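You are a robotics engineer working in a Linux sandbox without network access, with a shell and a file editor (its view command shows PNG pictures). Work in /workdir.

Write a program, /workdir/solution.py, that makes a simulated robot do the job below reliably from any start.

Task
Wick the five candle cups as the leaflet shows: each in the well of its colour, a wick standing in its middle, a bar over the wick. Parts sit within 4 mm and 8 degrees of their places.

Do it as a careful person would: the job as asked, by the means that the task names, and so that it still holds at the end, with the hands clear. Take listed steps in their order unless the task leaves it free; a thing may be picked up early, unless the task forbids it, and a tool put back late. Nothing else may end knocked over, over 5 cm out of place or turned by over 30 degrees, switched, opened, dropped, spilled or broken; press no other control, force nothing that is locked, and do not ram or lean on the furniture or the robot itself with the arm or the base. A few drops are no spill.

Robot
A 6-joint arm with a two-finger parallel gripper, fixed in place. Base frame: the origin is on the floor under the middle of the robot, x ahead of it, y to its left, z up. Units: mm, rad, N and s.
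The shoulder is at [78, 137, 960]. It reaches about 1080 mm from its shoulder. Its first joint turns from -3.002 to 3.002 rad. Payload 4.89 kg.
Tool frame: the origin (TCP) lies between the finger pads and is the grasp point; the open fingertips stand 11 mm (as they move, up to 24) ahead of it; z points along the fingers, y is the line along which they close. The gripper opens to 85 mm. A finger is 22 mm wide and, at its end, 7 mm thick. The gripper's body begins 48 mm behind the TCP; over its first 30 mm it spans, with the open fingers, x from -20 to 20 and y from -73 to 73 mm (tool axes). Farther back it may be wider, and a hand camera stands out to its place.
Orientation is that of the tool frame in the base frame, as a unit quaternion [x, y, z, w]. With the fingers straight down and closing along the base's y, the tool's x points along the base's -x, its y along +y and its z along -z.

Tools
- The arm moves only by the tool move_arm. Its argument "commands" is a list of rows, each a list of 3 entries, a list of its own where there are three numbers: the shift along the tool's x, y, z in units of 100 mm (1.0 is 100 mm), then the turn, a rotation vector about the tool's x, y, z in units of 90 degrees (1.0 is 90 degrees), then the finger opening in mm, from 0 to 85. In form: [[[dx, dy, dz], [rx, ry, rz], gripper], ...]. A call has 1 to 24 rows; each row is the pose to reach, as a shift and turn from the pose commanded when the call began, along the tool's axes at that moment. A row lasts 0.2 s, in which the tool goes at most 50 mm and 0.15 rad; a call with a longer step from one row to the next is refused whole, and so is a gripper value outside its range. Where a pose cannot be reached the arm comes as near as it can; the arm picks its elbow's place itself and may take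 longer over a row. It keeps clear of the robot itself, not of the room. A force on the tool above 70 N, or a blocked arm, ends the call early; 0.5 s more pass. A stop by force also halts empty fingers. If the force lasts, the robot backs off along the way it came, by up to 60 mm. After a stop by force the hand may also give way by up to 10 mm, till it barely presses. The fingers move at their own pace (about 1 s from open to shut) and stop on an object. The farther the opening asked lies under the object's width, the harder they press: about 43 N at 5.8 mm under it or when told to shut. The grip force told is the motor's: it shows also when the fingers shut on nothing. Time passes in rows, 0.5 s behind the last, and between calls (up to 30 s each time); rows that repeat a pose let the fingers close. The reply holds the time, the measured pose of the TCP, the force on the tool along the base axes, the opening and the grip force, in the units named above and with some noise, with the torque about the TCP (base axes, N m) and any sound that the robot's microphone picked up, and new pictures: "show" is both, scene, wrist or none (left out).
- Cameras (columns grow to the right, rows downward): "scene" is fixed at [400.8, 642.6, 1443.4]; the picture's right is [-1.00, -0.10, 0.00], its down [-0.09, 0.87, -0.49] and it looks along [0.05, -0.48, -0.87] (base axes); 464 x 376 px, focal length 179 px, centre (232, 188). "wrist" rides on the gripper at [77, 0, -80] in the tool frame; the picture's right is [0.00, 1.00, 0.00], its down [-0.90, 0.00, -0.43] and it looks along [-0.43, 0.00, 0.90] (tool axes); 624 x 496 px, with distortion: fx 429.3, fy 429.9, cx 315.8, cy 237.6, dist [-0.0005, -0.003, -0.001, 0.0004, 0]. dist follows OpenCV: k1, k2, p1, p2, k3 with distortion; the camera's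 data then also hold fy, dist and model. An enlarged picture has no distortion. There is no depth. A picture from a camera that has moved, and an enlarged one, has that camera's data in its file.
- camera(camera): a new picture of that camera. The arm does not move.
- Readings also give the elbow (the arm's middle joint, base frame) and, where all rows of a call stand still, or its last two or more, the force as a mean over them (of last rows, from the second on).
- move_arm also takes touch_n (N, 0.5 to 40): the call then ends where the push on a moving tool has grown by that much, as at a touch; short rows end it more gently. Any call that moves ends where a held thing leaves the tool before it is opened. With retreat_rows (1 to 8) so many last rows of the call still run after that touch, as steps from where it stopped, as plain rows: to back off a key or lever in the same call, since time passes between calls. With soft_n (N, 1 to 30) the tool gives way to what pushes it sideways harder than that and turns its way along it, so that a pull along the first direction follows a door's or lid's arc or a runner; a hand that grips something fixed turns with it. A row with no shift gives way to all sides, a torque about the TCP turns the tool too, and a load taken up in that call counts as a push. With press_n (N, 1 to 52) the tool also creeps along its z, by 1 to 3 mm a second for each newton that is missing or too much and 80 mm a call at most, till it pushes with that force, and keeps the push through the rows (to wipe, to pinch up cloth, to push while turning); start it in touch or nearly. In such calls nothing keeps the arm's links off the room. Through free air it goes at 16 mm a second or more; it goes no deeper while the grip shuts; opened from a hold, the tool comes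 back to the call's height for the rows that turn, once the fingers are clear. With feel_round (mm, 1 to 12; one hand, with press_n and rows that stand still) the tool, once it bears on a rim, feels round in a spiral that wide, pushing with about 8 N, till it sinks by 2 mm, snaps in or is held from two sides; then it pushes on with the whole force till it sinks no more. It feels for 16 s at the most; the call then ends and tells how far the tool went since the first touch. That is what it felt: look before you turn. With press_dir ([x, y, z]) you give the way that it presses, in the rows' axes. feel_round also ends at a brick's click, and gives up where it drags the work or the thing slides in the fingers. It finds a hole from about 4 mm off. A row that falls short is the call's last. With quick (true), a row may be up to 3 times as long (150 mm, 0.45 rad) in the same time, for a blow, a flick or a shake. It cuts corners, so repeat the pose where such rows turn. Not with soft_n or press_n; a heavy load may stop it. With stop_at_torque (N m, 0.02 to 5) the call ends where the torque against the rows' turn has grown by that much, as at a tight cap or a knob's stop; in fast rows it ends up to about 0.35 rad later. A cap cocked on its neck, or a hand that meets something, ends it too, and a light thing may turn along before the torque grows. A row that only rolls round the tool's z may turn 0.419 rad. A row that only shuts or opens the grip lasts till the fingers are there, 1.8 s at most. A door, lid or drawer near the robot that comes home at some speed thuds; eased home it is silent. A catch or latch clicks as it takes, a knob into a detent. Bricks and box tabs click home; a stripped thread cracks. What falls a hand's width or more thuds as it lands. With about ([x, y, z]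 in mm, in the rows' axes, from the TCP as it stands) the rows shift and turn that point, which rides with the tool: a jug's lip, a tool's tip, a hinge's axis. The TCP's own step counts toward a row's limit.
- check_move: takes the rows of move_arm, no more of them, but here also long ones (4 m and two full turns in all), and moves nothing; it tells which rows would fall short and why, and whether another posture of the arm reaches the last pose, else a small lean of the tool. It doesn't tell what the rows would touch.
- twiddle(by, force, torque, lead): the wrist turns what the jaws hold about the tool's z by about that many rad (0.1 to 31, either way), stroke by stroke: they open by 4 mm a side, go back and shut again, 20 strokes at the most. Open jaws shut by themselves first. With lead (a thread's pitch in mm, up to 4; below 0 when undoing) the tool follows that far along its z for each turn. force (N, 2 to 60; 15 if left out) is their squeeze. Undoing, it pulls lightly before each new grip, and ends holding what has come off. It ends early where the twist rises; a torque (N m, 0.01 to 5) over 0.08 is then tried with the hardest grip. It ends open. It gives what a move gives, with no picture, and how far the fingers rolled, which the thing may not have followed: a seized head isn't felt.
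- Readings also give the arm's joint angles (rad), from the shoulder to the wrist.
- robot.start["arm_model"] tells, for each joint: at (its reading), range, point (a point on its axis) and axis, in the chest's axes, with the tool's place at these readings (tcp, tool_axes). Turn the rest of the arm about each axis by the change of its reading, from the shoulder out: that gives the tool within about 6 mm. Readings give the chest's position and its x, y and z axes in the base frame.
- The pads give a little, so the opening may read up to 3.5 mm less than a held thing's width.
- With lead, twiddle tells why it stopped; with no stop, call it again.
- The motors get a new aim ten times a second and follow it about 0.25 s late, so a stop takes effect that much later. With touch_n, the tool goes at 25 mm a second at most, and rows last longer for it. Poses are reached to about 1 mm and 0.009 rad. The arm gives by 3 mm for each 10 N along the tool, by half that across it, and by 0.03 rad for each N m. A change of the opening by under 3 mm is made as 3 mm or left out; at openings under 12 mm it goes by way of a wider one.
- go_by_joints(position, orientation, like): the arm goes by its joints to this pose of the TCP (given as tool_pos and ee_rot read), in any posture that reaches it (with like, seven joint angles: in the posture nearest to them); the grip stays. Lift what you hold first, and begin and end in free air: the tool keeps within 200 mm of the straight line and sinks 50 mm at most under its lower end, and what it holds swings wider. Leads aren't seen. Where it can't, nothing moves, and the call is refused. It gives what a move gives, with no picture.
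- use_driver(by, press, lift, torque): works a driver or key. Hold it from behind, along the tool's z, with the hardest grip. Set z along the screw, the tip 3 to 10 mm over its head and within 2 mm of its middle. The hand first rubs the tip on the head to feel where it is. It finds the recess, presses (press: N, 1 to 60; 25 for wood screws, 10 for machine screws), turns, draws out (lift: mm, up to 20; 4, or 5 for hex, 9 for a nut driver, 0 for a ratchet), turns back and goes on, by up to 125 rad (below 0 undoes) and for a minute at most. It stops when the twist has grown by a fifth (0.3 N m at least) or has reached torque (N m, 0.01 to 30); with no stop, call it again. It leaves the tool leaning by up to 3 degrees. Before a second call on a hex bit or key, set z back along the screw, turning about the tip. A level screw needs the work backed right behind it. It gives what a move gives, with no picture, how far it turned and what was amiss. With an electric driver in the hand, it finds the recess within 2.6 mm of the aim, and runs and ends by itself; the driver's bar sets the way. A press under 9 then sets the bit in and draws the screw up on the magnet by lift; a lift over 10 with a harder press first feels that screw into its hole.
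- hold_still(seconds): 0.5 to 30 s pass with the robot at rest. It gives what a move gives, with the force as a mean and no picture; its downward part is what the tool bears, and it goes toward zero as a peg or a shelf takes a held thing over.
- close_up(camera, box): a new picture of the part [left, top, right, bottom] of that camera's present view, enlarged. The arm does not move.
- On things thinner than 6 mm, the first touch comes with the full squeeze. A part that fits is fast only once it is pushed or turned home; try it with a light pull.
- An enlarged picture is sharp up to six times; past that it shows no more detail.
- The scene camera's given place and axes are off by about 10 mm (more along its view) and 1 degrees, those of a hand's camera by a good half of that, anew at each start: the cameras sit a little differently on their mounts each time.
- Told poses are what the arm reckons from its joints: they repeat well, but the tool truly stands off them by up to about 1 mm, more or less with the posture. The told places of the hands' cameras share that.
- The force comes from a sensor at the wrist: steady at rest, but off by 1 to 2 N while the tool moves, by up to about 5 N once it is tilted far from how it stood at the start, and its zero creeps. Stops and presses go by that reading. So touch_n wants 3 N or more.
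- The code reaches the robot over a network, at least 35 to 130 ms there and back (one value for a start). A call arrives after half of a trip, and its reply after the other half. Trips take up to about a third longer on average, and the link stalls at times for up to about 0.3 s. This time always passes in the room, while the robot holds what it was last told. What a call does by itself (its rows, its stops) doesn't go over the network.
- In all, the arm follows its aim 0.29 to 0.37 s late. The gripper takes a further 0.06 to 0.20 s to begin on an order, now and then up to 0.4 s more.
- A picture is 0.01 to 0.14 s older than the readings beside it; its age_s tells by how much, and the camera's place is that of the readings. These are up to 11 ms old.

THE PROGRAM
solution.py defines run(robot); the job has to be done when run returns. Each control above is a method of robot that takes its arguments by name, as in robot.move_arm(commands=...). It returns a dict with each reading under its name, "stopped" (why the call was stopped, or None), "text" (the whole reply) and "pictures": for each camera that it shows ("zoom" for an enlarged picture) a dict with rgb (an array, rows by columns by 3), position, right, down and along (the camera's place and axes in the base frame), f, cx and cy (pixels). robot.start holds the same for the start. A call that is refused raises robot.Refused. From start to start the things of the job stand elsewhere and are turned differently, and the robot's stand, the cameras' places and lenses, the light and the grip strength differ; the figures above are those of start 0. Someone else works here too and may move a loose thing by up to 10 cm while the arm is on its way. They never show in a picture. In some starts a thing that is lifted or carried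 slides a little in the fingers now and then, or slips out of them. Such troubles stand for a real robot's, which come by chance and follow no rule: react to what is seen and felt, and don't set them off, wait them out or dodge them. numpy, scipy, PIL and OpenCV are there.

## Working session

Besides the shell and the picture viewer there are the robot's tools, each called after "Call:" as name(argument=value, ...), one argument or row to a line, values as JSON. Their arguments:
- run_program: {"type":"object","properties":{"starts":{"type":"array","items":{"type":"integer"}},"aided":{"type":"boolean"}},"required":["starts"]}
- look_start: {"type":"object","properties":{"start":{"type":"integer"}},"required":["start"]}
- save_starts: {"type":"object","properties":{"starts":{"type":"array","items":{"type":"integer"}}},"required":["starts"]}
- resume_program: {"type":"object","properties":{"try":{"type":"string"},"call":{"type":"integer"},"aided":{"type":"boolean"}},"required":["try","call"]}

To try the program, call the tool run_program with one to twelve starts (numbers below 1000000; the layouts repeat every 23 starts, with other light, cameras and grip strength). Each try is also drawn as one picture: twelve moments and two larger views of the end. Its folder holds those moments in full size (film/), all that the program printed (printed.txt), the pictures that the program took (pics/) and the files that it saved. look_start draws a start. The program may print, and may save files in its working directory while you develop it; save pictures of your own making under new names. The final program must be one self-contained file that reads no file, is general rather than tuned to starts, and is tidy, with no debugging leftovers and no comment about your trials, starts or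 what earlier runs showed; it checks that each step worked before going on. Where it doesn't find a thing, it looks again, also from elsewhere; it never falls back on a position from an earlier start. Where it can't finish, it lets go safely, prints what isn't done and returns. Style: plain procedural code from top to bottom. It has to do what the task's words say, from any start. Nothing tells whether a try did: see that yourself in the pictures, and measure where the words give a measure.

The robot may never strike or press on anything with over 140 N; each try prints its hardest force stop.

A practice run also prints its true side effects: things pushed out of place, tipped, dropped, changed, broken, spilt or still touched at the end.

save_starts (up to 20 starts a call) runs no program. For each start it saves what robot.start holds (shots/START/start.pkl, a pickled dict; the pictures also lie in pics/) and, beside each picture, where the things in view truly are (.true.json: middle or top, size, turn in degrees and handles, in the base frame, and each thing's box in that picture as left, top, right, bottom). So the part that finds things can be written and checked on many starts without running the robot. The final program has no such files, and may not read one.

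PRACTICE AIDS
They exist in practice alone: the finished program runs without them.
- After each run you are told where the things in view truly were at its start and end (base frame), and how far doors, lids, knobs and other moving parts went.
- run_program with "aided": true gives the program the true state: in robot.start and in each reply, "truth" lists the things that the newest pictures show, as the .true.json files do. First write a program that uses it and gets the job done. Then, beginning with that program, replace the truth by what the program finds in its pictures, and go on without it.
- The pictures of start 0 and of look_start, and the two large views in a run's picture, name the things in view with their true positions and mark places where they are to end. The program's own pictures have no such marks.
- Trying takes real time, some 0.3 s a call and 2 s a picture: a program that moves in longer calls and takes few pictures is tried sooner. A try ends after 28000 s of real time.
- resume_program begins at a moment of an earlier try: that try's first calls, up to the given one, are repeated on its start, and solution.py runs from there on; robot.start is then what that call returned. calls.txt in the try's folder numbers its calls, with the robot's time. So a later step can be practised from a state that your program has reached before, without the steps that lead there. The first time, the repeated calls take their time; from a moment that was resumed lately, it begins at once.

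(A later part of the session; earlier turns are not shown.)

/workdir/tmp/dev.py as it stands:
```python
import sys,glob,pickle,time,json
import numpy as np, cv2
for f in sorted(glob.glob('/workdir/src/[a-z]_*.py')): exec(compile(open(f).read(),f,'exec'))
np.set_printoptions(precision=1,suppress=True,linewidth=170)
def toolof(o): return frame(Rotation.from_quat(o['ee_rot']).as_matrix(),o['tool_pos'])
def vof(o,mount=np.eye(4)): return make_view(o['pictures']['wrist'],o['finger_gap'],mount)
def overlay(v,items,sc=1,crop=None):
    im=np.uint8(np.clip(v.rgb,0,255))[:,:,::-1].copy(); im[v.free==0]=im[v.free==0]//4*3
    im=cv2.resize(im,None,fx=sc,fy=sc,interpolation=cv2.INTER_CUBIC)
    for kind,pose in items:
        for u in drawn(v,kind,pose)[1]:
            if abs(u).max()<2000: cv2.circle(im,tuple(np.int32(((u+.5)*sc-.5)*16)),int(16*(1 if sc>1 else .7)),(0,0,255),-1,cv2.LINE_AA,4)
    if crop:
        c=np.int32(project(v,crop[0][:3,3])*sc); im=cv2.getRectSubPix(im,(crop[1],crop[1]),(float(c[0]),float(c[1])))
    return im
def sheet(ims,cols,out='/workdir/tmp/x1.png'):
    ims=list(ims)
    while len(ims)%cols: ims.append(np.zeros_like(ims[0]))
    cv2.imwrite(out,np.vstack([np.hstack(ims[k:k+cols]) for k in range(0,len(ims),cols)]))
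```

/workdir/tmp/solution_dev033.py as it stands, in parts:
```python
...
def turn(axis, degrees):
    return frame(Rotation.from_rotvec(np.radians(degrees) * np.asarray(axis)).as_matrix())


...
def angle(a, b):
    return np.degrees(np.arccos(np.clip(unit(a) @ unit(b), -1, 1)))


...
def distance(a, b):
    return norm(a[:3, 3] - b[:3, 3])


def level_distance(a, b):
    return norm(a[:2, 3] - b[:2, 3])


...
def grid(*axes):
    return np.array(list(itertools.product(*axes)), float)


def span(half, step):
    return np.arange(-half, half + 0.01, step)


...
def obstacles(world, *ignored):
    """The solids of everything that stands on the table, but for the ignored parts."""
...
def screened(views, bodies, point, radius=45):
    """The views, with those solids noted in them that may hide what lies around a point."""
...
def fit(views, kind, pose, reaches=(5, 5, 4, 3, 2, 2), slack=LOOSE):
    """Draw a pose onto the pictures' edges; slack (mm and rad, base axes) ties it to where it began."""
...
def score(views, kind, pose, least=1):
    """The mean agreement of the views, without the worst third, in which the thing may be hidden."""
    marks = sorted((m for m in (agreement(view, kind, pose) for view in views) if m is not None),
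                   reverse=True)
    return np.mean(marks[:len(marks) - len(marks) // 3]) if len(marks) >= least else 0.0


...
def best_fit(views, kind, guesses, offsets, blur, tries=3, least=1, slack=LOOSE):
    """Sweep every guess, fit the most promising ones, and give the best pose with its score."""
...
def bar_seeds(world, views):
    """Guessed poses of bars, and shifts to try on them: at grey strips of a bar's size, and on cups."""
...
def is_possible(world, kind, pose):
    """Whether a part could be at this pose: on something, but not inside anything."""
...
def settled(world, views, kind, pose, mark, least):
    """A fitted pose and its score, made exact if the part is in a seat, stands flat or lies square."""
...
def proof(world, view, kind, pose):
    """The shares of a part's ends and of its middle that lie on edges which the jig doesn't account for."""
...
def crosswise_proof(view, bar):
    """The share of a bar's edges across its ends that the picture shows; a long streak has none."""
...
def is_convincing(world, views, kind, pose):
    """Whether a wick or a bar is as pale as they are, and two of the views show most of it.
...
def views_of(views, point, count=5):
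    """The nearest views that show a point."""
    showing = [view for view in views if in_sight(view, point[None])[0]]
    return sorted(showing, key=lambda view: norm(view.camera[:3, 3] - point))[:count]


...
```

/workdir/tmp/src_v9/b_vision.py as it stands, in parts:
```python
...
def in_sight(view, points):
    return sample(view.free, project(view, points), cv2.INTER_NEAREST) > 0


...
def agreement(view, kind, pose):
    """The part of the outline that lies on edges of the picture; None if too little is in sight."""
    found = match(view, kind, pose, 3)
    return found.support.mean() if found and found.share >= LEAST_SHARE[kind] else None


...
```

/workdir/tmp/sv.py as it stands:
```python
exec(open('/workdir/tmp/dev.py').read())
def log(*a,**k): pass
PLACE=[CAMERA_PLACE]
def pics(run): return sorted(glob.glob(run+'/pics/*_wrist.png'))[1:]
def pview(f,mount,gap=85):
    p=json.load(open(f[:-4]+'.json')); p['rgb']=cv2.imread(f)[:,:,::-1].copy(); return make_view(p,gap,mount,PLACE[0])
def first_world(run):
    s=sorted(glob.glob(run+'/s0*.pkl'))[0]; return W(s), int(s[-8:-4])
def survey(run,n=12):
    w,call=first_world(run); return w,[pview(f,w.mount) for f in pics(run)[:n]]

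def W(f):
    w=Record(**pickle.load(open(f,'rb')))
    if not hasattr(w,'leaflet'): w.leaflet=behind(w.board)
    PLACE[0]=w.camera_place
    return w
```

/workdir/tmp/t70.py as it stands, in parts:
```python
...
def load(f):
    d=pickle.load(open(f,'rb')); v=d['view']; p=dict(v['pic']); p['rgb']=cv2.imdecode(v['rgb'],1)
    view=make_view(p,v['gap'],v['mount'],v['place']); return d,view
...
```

```bash
cd /workdir; grep 'parts:' runs/035_start201/log.txt | sed 's/ [cw][0-9]\?([^)]*)//g' | cut -c1-200; grep -v 'parts:\|mouth vote' runs/035_start201/log.txt | cut -c1-165 | awk '$1>=100 && $1<=140' | grep -v '  well\|in cup' | grep -i 'bar\|TROUBLE' | head; ls runs/035_start201/*stock.jpg
```

```text
  16    46s parts: b(682,541,760 t10 0.80) b(651,704,753 t0 0.67) b(703,609,761 t0 0.66) b(533,575,753 t0 0.66) b(624,607,761 t12 0.66)
  70   190s parts: b(682,541,760 t10 0.80) b(651,704,753 t0 0.67) b(703,609,761 t0 0.66) b(533,575,753 t0 0.57) b(624,607,761 t12 0.66)
 129   309s parts: b(682,541,760 t10 0.80) b(651,704,753 t0 0.67) b(703,609,761 t0 0.66) b(533,575,753 t0 0.57) b(624,607,761 t12 0.66)
 139   328s parts: b(682,541,760 t11 0.76) b(651,705,753 t0 0.63) b(703,610,761 t0 0.65) b(533,575,753 t0 0.83)
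 181   426s parts: b(209,683,818 t0 0.83) b(281,683,818 t0 0.65) b(353,683,818 t0 0.76) b(659,711,755 t89 0.61)
 192   466s parts: b(209,683,818 t0 0.83) b(281,683,818 t0 0.65) b(353,683,818 t0 0.76) b(442,494,753 t0 0.76)
 220   542s parts: b(209,683,818 t0 0.83) b(281,683,818 t0 0.65) b(353,683,818 t0 0.76) b(425,683,818 t0 0.76)
 223   570s parts: b(209,683,818 t0 0.83) b(281,683,818 t0 0.65) b(353,683,818 t0 0.76) b(425,683,818 t0 0.76)
 226   589s parts: b(209,683,818 t0 0.83) b(282,683,818 t0 0.73) b(353,683,818 t0 0.76) b(425,683,818 t0 0.76)
 229   609s parts: b(209,683,818 t0 0.83) b(282,683,818 t0 0.73) b(352,683,818 t0 0.73) b(425,683,818 t0 0.76)
 232   629s parts: b(209,683,818 t0 0.83) b(282,683,818 t0 0.73) b(352,683,818 t0 0.73) b(425,683,818 t0 0.71)
 235   649s parts: b(209,683,818 t0 0.83) b(282,683,818 t0 0.73) b(352,683,818 t0 0.73) b(425,683,818 t0 0.71)
 249   699s parts: b(209,683,818 t0 0.83) b(282,683,818 t0 0.73) b(352,683,818 t0 0.73) b(425,683,818 t0 0.71)
 252   724s parts: b(209,683,818 t0 0.79) b(282,683,818 t0 0.73) b(352,683,818 t0 0.73) b(425,683,818 t0 0.71)
 255   744s parts: b(209,683,818 t0 0.79) b(282,683,818 t0 0.70) b(352,683,818 t0 0.73) b(425,683,818 t0 0.71)
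 258   767s parts: b(209,683,818 t0 0.79) b(282,683,818 t0 0.70) b(352,683,818 t0 0.76) b(425,683,818 t0 0.71)
 261   788s parts: b(209,683,818 t0 0.79) b(282,683,818 t0 0.70) b(352,683,818 t0 0.76) b(425,683,818 t0 0.71)
 264   808s parts: b(209,683,818 t0 0.79) b(282,683,818 t0 0.70) b(352,683,818 t0 0.76) b(425,683,818 t0 0.71)
 281   861s parts: b(209,683,818 t0 0.79) b(282,683,818 t0 0.70) b(352,683,818 t0 0.76) b(425,683,818 t0 0.71) b(631,587,766 t90 0.54)
 295   936s parts: b(209,683,818 t0 0.79) b(282,683,818 t0 0.70) b(352,683,818 t0 0.76) b(425,683,818 t0 0.71) b(442,487,753 t0 0.75)
 309   968s parts: b(209,683,818 t0 0.79) b(282,683,818 t0 0.70) b(352,683,818 t0 0.76) b(425,683,818 t0 0.71) b(498,682,818 t0 0.75)
 129   309s stock bar [533.3 575.5 753.8] -> [533.1 575.7 753.5] tilt 0.2 mark 0.57
 129   309s pick bar [624.9 607.2 761.3] tilt 12 -> well 0 0 cost 8 grip 16/34 lean 2 askew [ 0. -0.  0.]
 130   314s     pick bar mark 0.70 d [ 0.4 -0.4 -0. ] rot [ 0.1 -0.7  0.3] 
 134   319s TROUBLE [544.9 616.3 903.4] stopped in row 6: the held thing left the tool; the commanded pose is now the measured one
 139   328s stock bar [682.3 541.9 760.9] -> [682.3 541.6 760.1] tilt 11.6 mark 0.76
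 139   328s stock bar [651.9 705.  753.7] -> [651.8 705.3 753.3] tilt 0.3 mark 0.63
 139   328s stock bar [703.6 609.9 761.4] -> [703.4 610.  761.4] tilt 0.8 mark 0.65
 139   328s stock bar [533.1 575.7 753.5] -> [533.6 575.7 753.6] tilt 0.2 mark 0.83
 139   328s pick bar [533.6 575.7 753.6] tilt 0 -> well 0 0 cost 0 grip 16/34 lean 0 askew [0. 0. 0.]
 140   343s     pick bar mark 0.75 d [-0.3  0.1  0.1] rot [ 0.1 -0.2 -0.1] 
runs/035_start201/d0016_stock.jpg
runs/035_start201/d0070_stock.jpg
runs/035_start201/d0129_stock.jpg
runs/035_start201/d0139_stock.jpg
runs/035_start201/d0181_stock.jpg
runs/035_start201/d0192_stock.jpg
runs/035_start201/d0220_stock.jpg
runs/035_start201/d0223_stock.jpg
runs/035_start201/d0226_stock.jpg
runs/035_start201/d0229_stock.jpg
runs/035_start201/d0232_stock.jpg
runs/035_start201/d0235_stock.jpg
runs/035_start201/d0249_stock.jpg
runs/035_start201/d0252_stock.jpg
runs/035_start201/d0255_stock.jpg
runs/035_start201/d0258_stock.jpg
runs/035_start201/d0261_stock.jpg
runs/035_start201/d0264_stock.jpg
runs/035_start201/d0281_stock.jpg
runs/035_start201/d0295_stock.jpg
runs/035_start201/d0309_stock.jpg
```

View /workdir/runs/035_start201/d0139_stock.jpg

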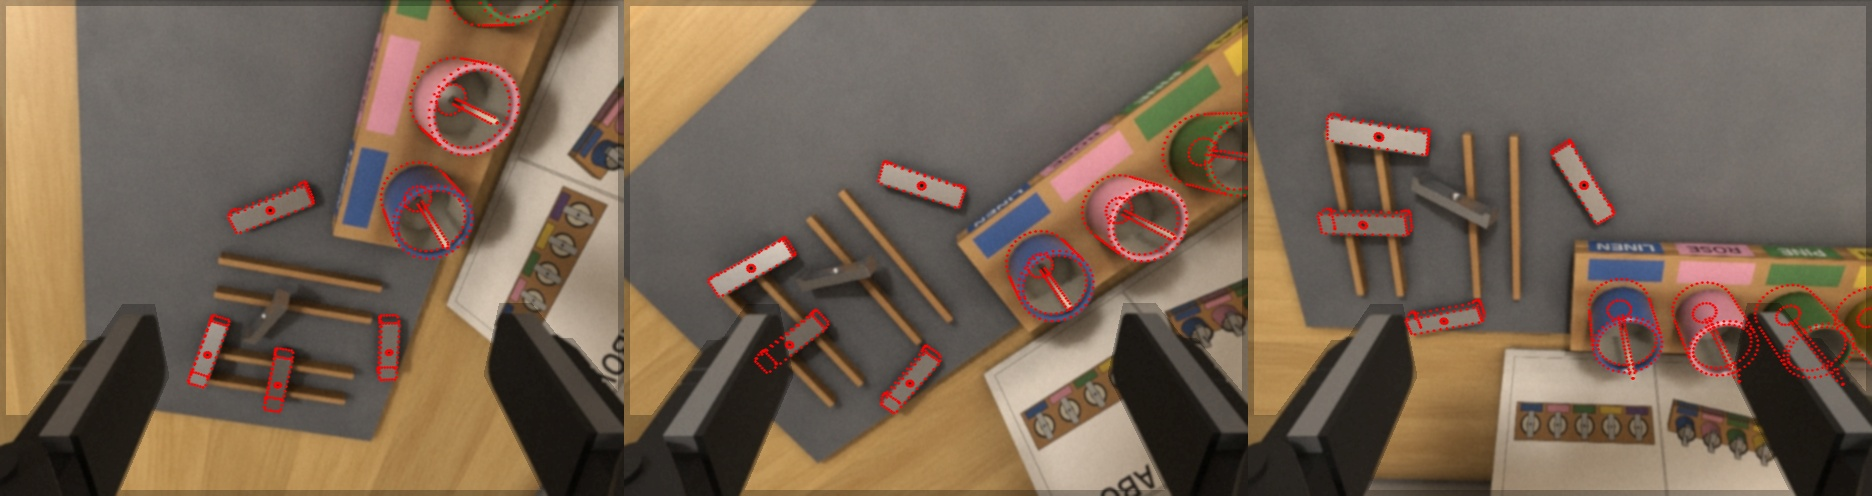

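```bash
cd /workdir; grep -n "^def \|^[A-Z_]* = " src/c_find.py | head -50; sed -n '/^def views_of/,/^def settled/p' src/c_find.py | head -150; sed -n '/^def proof/,$p' src/c_find.py
```

```text
4:MAP_STEP = 1.5
5:ACCEPT = {"cup": 0.45, "wick": 0.5, "bar": 0.5}
6:LEAST_PROOF = {"wick": 0.38, "bar": 0.45}
9:def ground_map(world):
17:def open_ground(world, points):
23:def map_of(views, points, layer):
33:def peaks(values, count, least, spacing):
40:def stroke(degrees, length, along=0.0, across=0.0):
49:def has_colour(rgb, label):
56:def cup_colour(world, views, pose):
68:def is_lining(rgb):
74:def mouth_up(views, pose):
86:def cup_seeds(world, views):
109:def wick_seeds(world, views):
137:def bar_seeds(world, views):
170:def body_points(kind, pose):
177:def in_a_cup(world, kind, pose):
181:def is_covered(world, part):
187:def is_possible(world, kind, pose):
198:def end_for_end(world, views, pose):
210:def settled(world, views, kind, pose, mark, least):
230:def proof(world, view, kind, pose):
244:def crosswise_proof(view, bar):
254:def is_convincing(world, views, kind, pose):
267:def views_of(views, point, count=5):
273:def forget(world, *parts):
277:def add_parts(world, views, kind):
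def views_of(views, point, count=5):
    """The nearest views that show a point."""
    showing = [view for view in views if in_sight(view, point[None])[0]]
    return sorted(showing, key=lambda view: norm(view.camera[:3, 3] - point))[:count]


def forget(world, *parts):
    world.parts = [other for other in world.parts if not among(other, parts)]


def add_parts(world, views, kind):
    """Add the parts of this kind that two of the views show and that aren't known yet."""
    found, bodies = [], obstacles(world)
    for guesses, offsets in {"cup": cup_seeds, "wick": wick_seeds, "bar": bar_seeds}[kind](world, views):
        near = screened(views_of(views, guesses[0][:3, 3]), bodies, guesses[0][:3, 3])
        if len(near) < 2:
            continue
        pose, mark = best_fit(near, kind, guesses, offsets, 2 if kind == "cup" else 1.2, tries=8, least=2)
        colour = cup_colour(world, near, pose) if kind == "cup" else None
        if colour is not None:
            pose = fit(near, kind, mouth_up(near, pose))
            mark = score(near, kind, pose, least=2)
        pose, mark = settled(world, near, kind, pose, mark, least=2)
        if mark > ACCEPT[kind] and (colour is not None if kind == "cup" else is_convincing(world, near, kind, pose)):
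            found.append(Record(kind=kind, pose=pose, mark=mark, colour=colour, failures=0, failed_tools=[]))
    for part in sorted(found, key=lambda part: -part.mark):
        same = [other for other in world.parts if other.kind == kind]
        twins = [other for other in same if kind == "cup" and other.colour == part.colour]
        if (all(distance(part.pose, other.pose) > 13 for other in same) and is_possible(world, kind, part.pose)
                and not any(part.mark < 0.68 or among(twin, found) for twin in twins)):
            forget(world, *twins)
            world.parts.append(part)
def proof(world, view, kind, pose):
    """The shares of a part's ends and of its middle that lie on edges which the jig doesn't account for."""
    found = match(view, kind, pose, 3)
    if not found:
        return 0.0, 0.0
    _, pixels, normals, _ = drawn(view, "jig", world.jig)
    apart = (found.pixels + found.offset[:, None] * found.normals)[:, None] - pixels
    taken = (abs((apart * normals).sum(2)) < 2) & (norm(apart, axis=2) < 8) & (abs(found.normals @ normals.T) > 0.9)
    support, whole = found.support * ~taken.any(1), outline(kind, carry(inv(pose), view.camera[:3, 3]))[:, :3]
    ends, all_ends = [(abs(points[:, 0]) > 27.5) | (points[:, 2] < -36)
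                      for points in (carry(inv(pose), found.points), whole)]
    return support[ends].sum() / max(all_ends.sum(), 1), support[~ends].sum() / max((~all_ends).sum(), 12)


def crosswise_proof(view, bar):
    """The share of a bar's edges across its ends that the picture shows; a long streak has none."""
    found = match(view, "bar", bar, 3)
    if not found:
        return 0.0
    first, last = project(view, carry(bar, [-20 * X, 20 * X]))
    across = (abs(found.normals @ unit(last - first)) > 0.7) & (abs(carry(inv(bar), found.points)[:, 0]) > 20)
    return found.support[across].sum() / max(across.sum(), 12)


def is_convincing(world, views, kind, pose):
    """Whether a wick or a bar is as pale as they are, and two of the views show most of it.

    Of a wick in a cup only the rod counts.
    """
    if kind == "bar" and np.sort([crosswise_proof(view, pose) for view in views])[-2:].mean() < 0.28:
        return False
    colour = colour_at(views, body_points(kind, pose))
    ends, middles = np.array([proof(world, view, kind, pose) for view in views]).T
    proofs, least = (middles, 0.48) if in_a_cup(world, kind, pose) else (np.sqrt(ends * middles), LEAST_PROOF[kind])
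    return colour.min() > 0.6 * colour.max() and np.sort(proofs)[-2:].mean() > least


def views_of(views, point, count=5):
    """The nearest views that show a point."""
    showing = [view for view in views if in_sight(view, point[None])[0]]
    return sorted(showing, key=lambda view: norm(view.camera[:3, 3] - point))[:count]


def forget(world, *parts):
    world.parts = [other for other in world.parts if not among(other, parts)]


def add_parts(world, views, kind):
    """Add the parts of this kind that two of the views show and that aren't known yet."""
    found, bodies = [], obstacles(world)
    for guesses, offsets in {"cup": cup_seeds, "wick": wick_seeds, "bar": bar_seeds}[kind](world, views):
        near = screened(views_of(views, guesses[0][:3, 3]), bodies, guesses[0][:3, 3])
        if len(near) < 2:
            continue
        pose, mark = best_fit(near, kind, guesses, offsets, 2 if kind == "cup" else 1.2, tries=8, least=2)
        colour = cup_colour(world, near, pose) if kind == "cup" else None
        if colour is not None:
            pose = fit(near, kind, mouth_up(near, pose))
            mark = score(near, kind, pose, least=2)
        pose, mark = settled(world, near, kind, pose, mark, least=2)
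        if mark > ACCEPT[kind] and (colour is not None if kind == "cup" else is_convincing(world, near, kind, pose)):
            found.append(Record(kind=kind, pose=pose, mark=mark, colour=colour, failures=0, failed_tools=[]))
    for part in sorted(found, key=lambda part: -part.mark):
        same = [other for other in world.parts if other.kind == kind]
        twins = [other for other in same if kind == "cup" and other.colour == part.colour]
        if (all(distance(part.pose, other.pose) > 13 for other in same) and is_possible(world, kind, part.pose)
                and not any(part.mark < 0.68 or among(twin, found) for twin in twins)):
            forget(world, *twins)
            world.parts.append(part)
```

```bash
cd /workdir; sed -n '/^def ground_map/,/^def has_colour/p' src/c_find.py; sed -n '/^def bar_seeds/,/^def in_a_cup/p' src/c_find.py; sed -n '/^def is_possible/,/^def end_for_end/p' src/c_find.py; sed -n '/^def best_fit/,/^def [a-z_]*(/p' src/b_vision.py; ls runs/035_start201/pics | wc -l; ls runs/035_start201/pics | sed -n 1,6p; cat tmp/t70.py | head -50
```

```text
def ground_map(world):
    """A grid of points on the ground, over the board and the table around it."""
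    x, y = np.meshgrid(span(570, MAP_STEP), np.arange(-390, 280, MAP_STEP))
    points = carry(world.board, np.dstack([x, y, 0 * x]))
    points[..., 2] = ground(world, points)
    return points


def open_ground(world, points):
    """Which points of a map are taken up neither by the surroundings nor by a known part."""
    bodies = surroundings(world) + [solid(part.pose, (0, 0, 45), 26) for part in world.parts if part.kind == "cup"]
    return np.all([gap_to(body, points) > body.margin for body in bodies], axis=0)


def map_of(views, points, layer):
    """The mean of layer(view, pixels) over the views that show each point of a grid."""
    total, count = 0, 0
    for view in views:
        pixels = project(view, points)
        free = sample(view.free, pixels, cv2.INTER_NEAREST)[..., None]
        total, count = total + np.atleast_3d(layer(view, pixels)) * free, count + free
    return np.float32(total / np.maximum(count, 1.3))


def peaks(values, count, least, spacing):
    """The cells of a map's highest local maxima."""
    rows, columns = np.nonzero((values >= cv2.dilate(values, np.ones((spacing, spacing)))) & (values > least))
    order = np.argsort(-values[rows, columns])[:count]
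    return list(zip(rows[order], columns[order]))


def stroke(degrees, length, along=0.0, across=0.0):
    """A filter that averages a map over a line at this heading and offset."""
    kernel = np.zeros((55, 55), np.float32)
    points = carry(turn(Z, degrees), grid(along + span(length / 2, 0.5), [across], [0]))
    columns, rows = np.int32(np.round(27 + points[:, :2] / MAP_STEP)).T
    np.add.at(kernel, (rows, columns), 1 / len(points))
    return kernel


def has_colour(rgb, label):
def bar_seeds(world, views):
    """Guessed poses of bars, and shifts to try on them: at grey strips of a bar's size, and on cups."""
    def edges_and_greyness(view, pixels):
        flat = sample(np.float32(view.rgb), pixels)
        gx, gy = cv2.Sobel(flat, -1, 1, 0) / 8, cv2.Sobel(flat, -1, 0, 1) / 8
        xx, xy, yy = (gx * gx).sum(2), (gx * gy).sum(2), (gy * gy).sum(2)
        grey = flat.min(2) > 0.66 * flat.max(2)
        return np.dstack([(xx - yy) / (xx + yy + 30), 2 * xy / (xx + yy + 30), grey])

    points, yaws = ground_map(world), np.arange(0, 180, 7.5)
    marks = np.zeros((len(yaws),) + points.shape[:2], np.float32)
    for height in (11, 18):
        cosine, sine, grey = cv2.split(map_of(views, points + height * Z, edges_and_greyness))
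        for k, yaw in enumerate(yaws):
            across = cosine * np.cos(np.radians(2 * yaw)) + sine * np.sin(np.radians(2 * yaw))
            sides = [cv2.filter2D(np.maximum(-across, 0), -1, stroke(yaw, 60, across=y)) for y in (7, -7)]
            ends = cv2.filter2D(np.maximum(across, 0), -1,
                                stroke(yaw + 90, 10, across=32.5) + stroke(yaw + 90, 10, across=-32.5))
            inside = cv2.filter2D(grey, -1, stroke(yaw, 60))
            marks[k] = np.maximum(marks[k], (np.minimum(*sides) + 0.3 * ends) * inside ** 2)
    for spot in peaks(marks.max(0) * open_ground(world, points), 22, 0.25, 11):
        way = turn(Z, yaws[np.argmax(marks[:, spot[0], spot[1]])] + heading(world.board[:3, 0]))
        place = shift(*(points[spot] + 8 * Z)) @ way
        yield ([place @ turn(X, roll) for roll in range(0, 360, 30)]
               + [place @ turn(Y, pitch) @ turn(X, roll)
                  for pitch in (11, -11) for roll in (0, 28, -28, 90, -90, 180)],
               grid(span(6, 2), span(6, 2), span(7.5, 2.5)) @ way[:3, :3].T)
    for cup in [part for part in world.parts if part.kind == "cup"]:
        yield ([cup.pose @ shift(0, 0, height) @ turn(Z, yaw) @ turn(X, roll) for yaw in range(0, 180, 10)
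                for roll, height in ((0, 30), (0, 33), (90, 35.5), (-90, 35.5), (180, 33.5))],
               grid(span(21, 3), span(21, 3), [0]))


def body_points(kind, pose):
    """Points that lie well inside a part's material."""
    if kind == "cup":
        return carry(pose, np.vstack([ring(height * Z, 24, 12)[:, :3] for height in (-12, 0, 12)]))
    return carry(pose, grid([0], [0], span(36, 4)) if kind == "wick" else grid(span(30, 5), [-4, 4], [3]))


def in_a_cup(world, kind, pose):
def is_possible(world, kind, pose):
    """Whether a part could be at this pose: on something, but not inside anything."""
    points = body_points(kind, pose)
    gaps = np.min([gap_to(body, points) for body in obstacles(world)], axis=0)
    heights = points[:, 2] - ground(world, points)
    if in_a_cup(world, kind, pose):
        return True
    sunk = np.mean((gaps < -0.5) | (heights < -0.5))
    return sunk < 0.15 and min(gaps.min(), heights.min()) < (22 if kind == "cup" else 13)


def end_for_end(world, views, pose):
def best_fit(views, kind, guesses, offsets, blur, tries=3, least=1, slack=LOOSE):
    """Sweep every guess, fit the most promising ones, and give the best pose with its score."""
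    swept = sorted((sweep(views, kind, guess, offsets, blur) for guess in guesses),
                   key=lambda pair: -pair[1])
    reaches = (2 * blur + 2, 2 * blur + 1, 4, 3, 3, 2, 2)
    poses = [fit(views, kind, pose, reaches, slack=slack) for pose, _ in swept[:tries]]
    return max(((pose, score(views, kind, pose, least)) for pose in poses), key=lambda pair: pair[1])


# ---------------------------------------------------------------- the jig, the camera's mount, the board

def spot_jig(view):
350
000_scene.json
000_scene.png
000_wrist.json
000_wrist.png
001_wrist.json
001_wrist.png
exec(open('/workdir/tmp/sv.py').read())
import re
def load(f):
    d=pickle.load(open(f,'rb')); v=d['view']; p=dict(v['pic']); p['rgb']=cv2.imdecode(v['rgb'],1)
    view=make_view(p,v['gap'],v['mount'],v['place']); return d,view
rows=[]
for f in sorted(glob.glob('runs/03[01]_start*/d*_left_bar.pkl')+glob.glob('runs/02[3-6]_start*/d*_left_bar.pkl')):
    d,view=load(f); bar=d['pose']; place=d['before']
    if distance(bar,place)>6: continue
    cupseat=place@turn(Z,-90)@shift(0,0,-29.5)
    vs=screened([view],part_solids('bar',bar),cupseat[:3,3])
    cup,mark=best_fit(vs,'cup',[cupseat],grid(span(4,1),span(4,1),[0]),1.5,slack=FLAT)
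    rel=(bar-cup)[:2,3]
    call=int(f.split('/')[-1][1:5]); L=[l for l in open(f.rsplit('/',1)[0]+'/log.txt') if 'pick bar [' in l and int(l[:4])<call][-1]
    w=int(re.search(r'grip (\d+)',L)[1]); ln=int(re.search(r'lean (\d+)',L)[1])
    tr=[np.nan]*2
    if d['truth']:
        T=lambda n:[np.array(t['centre']) for t in d['truth'] if t['name']==n and norm(np.array(t['centre'][:2])-bar[:2,3])<8]
        if T('candle cup') and T('centring bar'): tr=(T('centring bar')[0]-T('candle cup')[0])[:2]
    rows.append([w,ln,mark,*rel,*tr,*(bar-place)[:2,3]])
    if norm(rel)>2.2: print(f[5:],w,ln,'%.2f'%mark,rel,tr)
R=np.array(rows); np.save('tmp/rel.npy',R)
print(len(R),'cup mark pct',np.percentile(R[:,2],[0,5,50]))
ok=~np.isnan(R[:,5]); print('n truth',ok.sum(),'rel-vs-truth sd',np.round((R[ok,3:5]-R[ok,5:7]).std(0),2).tolist(),'abs-vs-truthrel sd',np.round((R[ok,7:9]-R[ok,5:7]).std(0),2).tolist())
for name,m in (('16 upright',(R[:,0]==16)&(R[:,1]<12)),('16 lean',(R[:,0]==16)&(R[:,1]>=12)),('66',R[:,0]==66)):
    print(name,m.sum(),'mean',np.round(R[m,3:5].mean(0),2).tolist(),'sd',np.round(R[m,3:5].std(0),2).tolist(),'max',norm(R[m,3:5],axis=1).max().round(1))
```

```bash
cd /workdir; cat > tmp/sk.py <<'E'
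exec(open('/workdir/tmp/sv.py').read())
_th={}
def stock_views(run,call,gap=85):
    """state after the stock-taking at this call, and its views"""
    w=W('%s/s%04d.pkl'%(run,call)); im=cv2.imread('%s/d%04d_stock.jpg'%(run,call))
    if run not in _th: _th[run]=[(f,cv2.resize(cv2.imread(f),(39,31),interpolation=cv2.INTER_AREA).astype(float)) for f in pics(run)]
    vs=[]
    for r in range(0,im.shape[0],496):
        for c in range(0,im.shape[1],624):
            t=im[r:r+496,c:c+624]
            if t.max()<8: continue
            t=cv2.resize(t,(39,31),interpolation=cv2.INTER_AREA).astype(float)
            f=min(_th[run],key=lambda x:np.median(abs(x[1]-t)[2:18,2:-2])+abs(x[1]-t)[2:18,2:-2].mean())[0]
            vs.append(pview(f,w.mount,gap))
    return w,vs
E
cat > tmp/t88.py <<'E'
exec(open('/workdir/tmp/sk.py').read())
run='/workdir/runs/035_start201'
true=pickle.load(open(run+'/d0284_pick_bar.pkl','rb'))['pose']
print(true[:3,:3].round(2).tolist(), 'pitch',np.degrees(np.arcsin(true[2,0])),'roll',np.degrees(np.arctan2(true[2,1],true[2,2])))
for call in (139,181,220,249,281):
    w,vs=stock_views(run,call); w.held=None
    w.parts=[p for p in w.parts if distance(p.pose,true)>15]
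    near=screened(views_of(vs,true[:3,3]),obstacles(w),true[:3,3])
    if len(near)<2: print(call,'views',len(near)); continue
    pose=fit(near,'bar',true); m=score(near,'bar',pose,2)
    s=settled(w,near,'bar',pose,m,2)
    print(call,len(vs),len(near),'true fit d',(pose-true)[:3,3],'mark %.2f settled %.2f'%(m,s[1]),[round(float(score([v],'bar',pose)),2) for v in near],'conv',is_convincing(w,near,'bar',pose),'poss',is_possible(w,'bar',pose),
      'cross',[round(float(crosswise_proof(v,pose)),2) for v in near],'proof',np.round([np.sqrt(np.prod(proof(w,v,'bar',pose))) for v in near],2).tolist())
    for k,(g,o) in enumerate(bar_seeds(w,vs)):
        if level_distance(g[0],true)<25:
            pose,mark=best_fit(near,'bar',g,o,1.2,tries=8,least=2)
            print('   seed',k,(g[0]-true)[:3,3],'yaw off %.0f'%angle(g[0][:3,0]*(1,1,0),true[:3,0]*(1,1,0)),'->',(pose-true)[:3,3],'%.2f'%mark)
E
python tmp/t88.py
```

```text
[[-0.9, 0.31, 0.3], [0.32, 0.01, 0.95], [0.29, 0.95, -0.11]] pitch 16.83231166488888 roll 96.37717725583214
139 3 3 true fit d [-0.6 -0.  -0.4] mark 0.49 settled 0.49 [0.53, 0.43, 0.45] conv True poss True cross [0.38, 0.37, 0.39] proof [0.52, 0.43, 0.45]
   seed 11 [ 17.7   6.6 -10. ] yaw off 18 -> [ 18.5  12.9 -17.4] 0.36
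   seed 12 [ 19.1 -12.9 -10. ] yaw off 161 -> [ 25.1 -11.3 -13.4] 0.37
181 3 3 true fit d [-0.3  0.4 -0.8] mark 0.54 settled 0.54 [0.55, 0.42, 0.53] conv True poss True cross [0.48, 0.49, 0.32] proof [0.54, 0.42, 0.54]
   seed 1 [ 22.2   8.1 -10. ] yaw off 11 -> [20.2  6.4 -0.3] 0.26
   seed 2 [ 19.1  -9.9 -10. ] yaw off 161 -> [ 25.4 -11.8 -13.8] 0.28
   seed 4 [ -9.3   6.7 -10. ] yaw off 4 -> [-13.1   9.5   2. ] 0.38
   seed 5 [ -0.3   3.7 -10. ] yaw off 4 -> [1.  0.4 1.2] 0.35
220 17 5 true fit d [-0.5  0.2 -0.8] mark 0.52 settled 0.52 [0.46, 0.54, 0.46, 0.56, 0.52] conv True poss True cross [0.29, 0.49, 0.49, 0.52, 0.43] proof [0.45, 0.53, 0.46, 0.56, 0.52]
   seed 0 [ 19.1 -11.4 -10. ] yaw off 161 -> [ 25.1  -9.3 -12.8] 0.30
   seed 1 [ 20.7   8.1 -10. ] yaw off 11 -> [23.4  6.2 -0.7] 0.33
   seed 9 [  5.7   0.7 -10. ] yaw off 11 -> [  2.5   7.9 -16.2] 0.42
   seed 11 [-12.3   9.8 -10. ] yaw off 3 -> [-8.9  9.9  0.8] 0.34
249 15 5 true fit d [-0.3  0.2 -0.7] mark 0.56 settled 0.56 [0.53, 0.44, 0.53, 0.59, 0.57] conv True poss True cross [0.47, 0.5, 0.42, 0.65, 0.4] proof [0.53, 0.44, 0.52, 0.37, 0.3]
   seed 1 [  4.2   3.7 -10. ] yaw off 4 -> [-0.4  0.9 -1.5] 0.50
281 17 5 true fit d [-0.4  0.1 -0.6] mark 0.53 settled 0.53 [0.42, 0.51, 0.48, 0.59, 0.56] conv True poss True cross [0.32, 0.47, 0.47, 0.52, 0.46] proof [0.42, 0.51, 0.48, 0.59, 0.55]
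   seed 1 [ 20.7   8.1 -10. ] yaw off 11 -> [23.4  6.1 -0.7] 0.35
   seed 5 [  5.7   0.7 -10. ] yaw off 11 -> [1.1 2.5 0.1] 0.54
   seed 12 [ -9.3   5.2 -10. ] yaw off 12 -> [ -8.2  10.9 -10.7] 0.22
```

```bash
cd /workdir; cat > tmp/t89.py <<'E'
exec(open('/workdir/tmp/sk.py').read())
run='/workdir/runs/035_start201'
true=pickle.load(open(run+'/d0284_pick_bar.pkl','rb'))['pose']
w=W(run+'/s0220.pkl'); rows=[]
for f in pics(run)[62:-12]:
    v=pview(f,w.mount)
    if not in_sight(v,true[None,:3,3])[0]: continue
    vs=screened([v],obstacles(w),true[:3,3])
    if agreement(vs[0],'bar',true) is None: continue
    p=fit(vs,'bar',true,slack=(1,1,.2,.02,.02,.02))
    rows.append((norm(v.camera[:3,3]-true[:3,3]),score(vs,'bar',p),f[-13:-10]))
for r in sorted(rows): print('%.0f:%.2f'%r[:2],end='  ')
print()
for call in (139,181,220,249):
    w,vs=stock_views(run,call); w.held=None
    c=[]
    for g,o in bar_seeds(w,vs):
        near=screened(views_of(vs,g[0][:3,3]),obstacles(w),g[0][:3,3])
        if len(near)<2: continue
        pose,mark=best_fit(near,'bar',g,o,1.2,tries=8,least=2)
        if min([distance(pose,p.pose) for p in w.parts if p.kind=='bar'])>13: c.append((mark,level_distance(pose,true),is_possible(w,'bar',pose),is_convincing(w,near,'bar',pose)))
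    print(call,['%.2f d%.0f p%d c%d'%x for x in sorted(c)[::-1][:8]])
E
python tmp/t89.py; sed -n '/^def match/,/^def sweep/p' src/b_vision.py
```

```text
150:0.75  288:0.56  288:0.45  288:0.43  292:0.56  305:0.47  305:0.45  311:0.43  313:0.45  319:0.54  319:0.52  324:0.48  324:0.46  331:0.53  331:0.57  331:0.56  351:0.58  352:0.56  353:0.52  376:0.55  376:0.49  401:0.60  407:0.56  407:0.52  423:0.57  426:0.45  426:0.45  428:0.54  437:0.46  466:0.41  
139 ['0.41 d88 p0 c0', '0.41 d115 p0 c0', '0.39 d57 p0 c0', '0.39 d45 p0 c0', '0.38 d28 p1 c0', '0.38 d82 p0 c0', '0.38 d41 p1 c0', '0.37 d53 p0 c0']
181 ['0.43 d83 p1 c0', '0.42 d92 p1 c0', '0.38 d16 p1 c0', '0.36 d68 p1 c0', '0.35 d76 p1 c0', '0.35 d1 p1 c0', '0.34 d35 p1 c0', '0.33 d36 p1 c0']
220 ['0.42 d8 p0 c1', '0.36 d421 p0 c0', '0.34 d13 p1 c0', '0.33 d64 p0 c0', '0.33 d24 p1 c0', '0.33 d93 p1 c0', '0.32 d63 p0 c0', '0.31 d27 p1 c0']
249 ['0.50 d1 p1 c1', '0.46 d133 p0 c0', '0.41 d143 p0 c0', '0.40 d222 p0 c0', '0.38 d432 p0 c0', '0.36 d134 p0 c0', '0.30 d46 p1 c0', '0.29 d27 p1 c0']
def match(view, kind, pose, reach):
    """For each outline point in sight: the picture's edge within reach (pixels) across it."""
    points, pixels, normals, total = drawn(view, kind, pose)
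    if kind != "fingers" and len(points):
        keep = in_sight(view, points)
        points, pixels, normals = points[keep], pixels[keep], normals[keep]
    if len(points) < 6:
        return None
    steps = span(reach + 0.5, 0.5)
    tensor = sample(view.tensor, pixels[:, None] + steps[:, None] * normals[:, None], cv2.INTER_CUBIC)
    profile = strength(tensor, normals[:, None])
    before, here, after = profile[:, :-2], profile[:, 1:-1], profile[:, 2:]
    merit = (here >= before) * (here > after) * evidence(here) * here ** 0.25
    best = np.arange(len(points)), np.argmax(merit * np.exp(-(steps[1:-1] / reach) ** 2), axis=1)
    bend = np.minimum(before[best] - 2 * here[best] + after[best], -1e-6)
    offset = steps[1:-1][best[1]] + np.clip(0.25 * (before[best] - after[best]) / bend, -0.25, 0.25)
    weight, leeway = evidence(here[best]) * (merit[best] > 0), max(0.9, 190 / distance(view.camera, pose))
    return Record(points=points, pixels=pixels, normals=normals, offset=offset, weight=weight,
                  support=weight * np.exp(-0.5 * (offset / leeway) ** 2), share=len(points) / total)


def equations(view, found, reach, about):
    """Weighted rows that tell how a twist in the frame `about` moves the outline onto the edges."""
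    rays = (found.points - view.camera[:3, 3]) @ view.camera[:3, :3]
    slope = found.normals * np.diag(view.lens)[:2] / rays[:, 2:]
    pull = np.c_[slope, -(slope * rays[:, :2]).sum(1) / rays[:, 2]] @ view.camera[:3, :3].T @ about[:3, :3]
    weight = np.sqrt(found.weight / (1 + (3 * found.offset / reach) ** 2))
    rows = np.c_[pull, np.cross(carry(inv(about), found.points), pull)]
    return rows * weight[:, None], found.offset * weight


def fit(views, kind, pose, reaches=(5, 5, 4, 3, 2, 2), slack=LOOSE):
    """Draw a pose onto the pictures' edges; slack (mm and rad, base axes) ties it to where it began."""
    prior = pose
    stiffness = np.diag(1 / np.array(slack)) @ np.kron(np.eye(2), pose[:3, :3])
    for reach in reaches:
        rows, sides = [stiffness], [stiffness @ twist_of(inv(pose) @ prior)]
        for view in views:
            found = match(view, kind, pose, reach)
            if found:
                row, side = equations(view, found, reach, pose)
                rows.append(row)
                sides.append(side)
        pose = pose @ twist(np.linalg.lstsq(np.vstack(rows), np.concatenate(sides), rcond=None)[0])
    return pose


def agreement(view, kind, pose):
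    """The part of the outline that lies on edges of the picture; None if too little is in sight."""
    found = match(view, kind, pose, 3)
    return found.support.mean() if found and found.share >= LEAST_SHARE[kind] else None


def score(views, kind, pose, least=1):
    """The mean agreement of the views, without the worst third, in which the thing may be hidden."""
    marks = sorted((m for m in (agreement(view, kind, pose) for view in views) if m is not None),
                   reverse=True)
    return np.mean(marks[:len(marks) - len(marks) // 3]) if len(marks) >= least else 0.0


def coarse_tensor(view, blur):
    """Edge directions with evened-out strength, spread by so many pixels."""
    if blur not in view.spread:
        view.spread.clear()
        power = view.tensor[..., :1] + view.tensor[..., 2:]
        even = view.tensor / (power + 30)
        ridge = np.dstack([even[..., 0] - even[..., 2], 2 * even[..., 1]])
        view.spread[blur] = cv2.GaussianBlur(ridge, (0, 0), blur) * (0.5 + 0.5 * blur)
    return view.spread[blur]


def sweep(views, kind, pose, offsets, blur):
```

```bash
cd /workdir; cat > tmp/t90.py <<'E'
exec(open('/workdir/tmp/sk.py').read())
run='/workdir/runs/035_start201'
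true=pickle.load(open(run+'/d0284_pick_bar.pkl','rb'))['pose']
for call in (139,181,220,249,281):
    w,vs=stock_views(run,call); w.held=None
    w.parts=[p for p in w.parts if distance(p.pose,true)>15]
    for name,zs,pitches in (('old',span(7.5,2.5),(11,-11)),('z',np.arange(-7.5,12.6,2.5),(11,-11)),('z+p',np.arange(-7.5,12.6,2.5),(10,-10,19,-19)),('z+p15',np.arange(-7.5,12.6,2.5),(14,-14))):
      for yaws in ((0,),(0,8,-8)):
        out=[]; t=time.time()
        for k,(g,o) in enumerate(bar_seeds(w,vs)):
            if level_distance(g[0],true)<25:
                place=g[0]; near=screened(views_of(vs,place[:3,3]),obstacles(w),place[:3,3])
                g=[place@turn(X,r) for r in range(0,360,30)]+[place@turn(Z,y)@turn(Y,p)@turn(X,r) for y in yaws for p in pitches for r in (0,28,-28,90,-90,180)]
                o=grid(span(6,2),span(6,2),zs)@place[:3,:3].T
                pose,mark=best_fit(near,'bar',g,o,1.2,tries=8,least=2)
                out.append('%.2f/d%.0f'%(mark,distance(pose,true)))
        print(call,name,len(yaws),out)
E
python tmp/t90.py
```

```text
139 old 1 ['0.36/d28', '0.38/d31']
139 old 3 ['0.36/d28', '0.38/d31']
139 z 1 ['0.36/d28', '0.38/d31']
139 z 3 ['0.36/d28', '0.38/d31']
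139 z+p 1 ['0.36/d28', '0.38/d31']
139 z+p 3 ['0.36/d28', '0.38/d31']
139 z+p15 1 ['0.36/d28', '0.38/d31']
139 z+p15 3 ['0.36/d28', '0.38/d31']
181 old 1 ['0.26/d21', '0.28/d30', '0.38/d16', '0.35/d2']
181 old 3 ['0.38/d21', '0.28/d30', '0.46/d6', '0.42/d6']
181 z 1 ['0.26/d21', '0.32/d23', '0.36/d16', '0.40/d3']
181 z 3 ['0.38/d21', '0.32/d23', '0.46/d6', '0.47/d5']
181 z+p 1 ['0.28/d22', '0.28/d30', '0.39/d16', '0.42/d3']
181 z+p 3 ['0.36/d21', '0.28/d30', '0.48/d6', '0.48/d6']
181 z+p15 1 ['0.26/d21', '0.28/d30', '0.27/d7', '0.40/d3']
181 z+p15 3 ['0.37/d20', '0.28/d30', '0.41/d13', '0.47/d5']
220 old 1 ['0.31/d30', '0.33/d24', '0.42/d18', '0.34/d13']
220 old 3 ['0.31/d30', '0.34/d22', '0.52/d1', '0.34/d13']
220 z 1 ['0.31/d30', '0.36/d23', '0.44/d7', '0.33/d13']
220 z 3 ['0.31/d30', '0.36/d18', '0.52/d1', '0.33/d13']
220 z+p 1 ['0.31/d30', '0.36/d23', '0.44/d7', '0.34/d10']
220 z+p 3 ['0.31/d30', '0.38/d18', '0.52/d1', '0.34/d10']
220 z+p15 1 ['0.31/d30', '0.36/d23', '0.44/d7', '0.34/d12']
220 z+p15 3 ['0.31/d30', '0.36/d23', '0.52/d1', '0.34/d12']
249 old 1 ['0.50/d2']
249 old 3 ['0.56/d1']
249 z 1 ['0.50/d2']
249 z 3 ['0.56/d1']
249 z+p 1 ['0.55/d1']
249 z+p 3 ['0.56/d1']
249 z+p15 1 ['0.55/d1']
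249 z+p15 3 ['0.56/d1']
281 old 1 ['0.35/d24', '0.54/d3', '0.22/d17']
281 old 3 ['0.36/d23', '0.54/d3', '0.35/d12']
281 z 1 ['0.36/d23', '0.52/d3', '0.23/d13']
281 z 3 ['0.38/d18', '0.54/d1', '0.37/d12']
281 z+p 1 ['0.35/d24', '0.52/d3', '0.23/d13']
281 z+p 3 ['0.38/d18', '0.54/d1', '0.37/d12']
281 z+p15 1 ['0.35/d23', '0.52/d3', '0.21/d17']
281 z+p15 3 ['0.35/d23', '0.53/d1', '0.37/d12']
```

```bash
cd /workdir && wc -l src/*.py && grep -n "def " src/c_find.py && cat tmp/t90.py | head -80
```

```text
  281 src/a_shapes.py
  315 src/b_vision.py
  298 src/c_find.py
  256 src/d_motion.py
  213 src/e_plan.py
  200 src/f_look.py
  341 src/g_job.py
   77 src/z_debug.py
 1981 total
9:def ground_map(world):
17:def open_ground(world, points):
23:def map_of(views, points, layer):
33:def peaks(values, count, least, spacing):
40:def stroke(degrees, length, along=0.0, across=0.0):
49:def has_colour(rgb, label):
56:def cup_colour(world, views, pose):
68:def is_lining(rgb):
74:def mouth_up(views, pose):
86:def cup_seeds(world, views):
109:def wick_seeds(world, views):
111:    def thin_and_light(view, pixels):
137:def bar_seeds(world, views):
139:    def edges_and_greyness(view, pixels):
170:def body_points(kind, pose):
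177:def in_a_cup(world, kind, pose):
181:def is_covered(world, part):
187:def is_possible(world, kind, pose):
198:def end_for_end(world, views, pose):
200:    def merit(wick):
210:def settled(world, views, kind, pose, mark, least):
230:def proof(world, view, kind, pose):
244:def crosswise_proof(view, bar):
254:def is_convincing(world, views, kind, pose):
267:def views_of(views, point, count=5):
273:def forget(world, *parts):
277:def add_parts(world, views, kind):
exec(open('/workdir/tmp/sk.py').read())
run='/workdir/runs/035_start201'
true=pickle.load(open(run+'/d0284_pick_bar.pkl','rb'))['pose']
for call in (139,181,220,249,281):
    w,vs=stock_views(run,call); w.held=None
    w.parts=[p for p in w.parts if distance(p.pose,true)>15]
    for name,zs,pitches in (('old',span(7.5,2.5),(11,-11)),('z',np.arange(-7.5,12.6,2.5),(11,-11)),('z+p',np.arange(-7.5,12.6,2.5),(10,-10,19,-19)),('z+p15',np.arange(-7.5,12.6,2.5),(14,-14))):
      for yaws in ((0,),(0,8,-8)):
        out=[]; t=time.time()
        for k,(g,o) in enumerate(bar_seeds(w,vs)):
            if level_distance(g[0],true)<25:
                place=g[0]; near=screened(views_of(vs,place[:3,3]),obstacles(w),place[:3,3])
                g=[place@turn(X,r) for r in range(0,360,30)]+[place@turn(Z,y)@turn(Y,p)@turn(X,r) for y in yaws for p in pitches for r in (0,28,-28,90,-90,180)]
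                o=grid(span(6,2),span(6,2),zs)@place[:3,:3].T
                pose,mark=best_fit(near,'bar',g,o,1.2,tries=8,least=2)
                out.append('%.2f/d%.0f'%(mark,distance(pose,true)))
        print(call,name,len(yaws),out)
```

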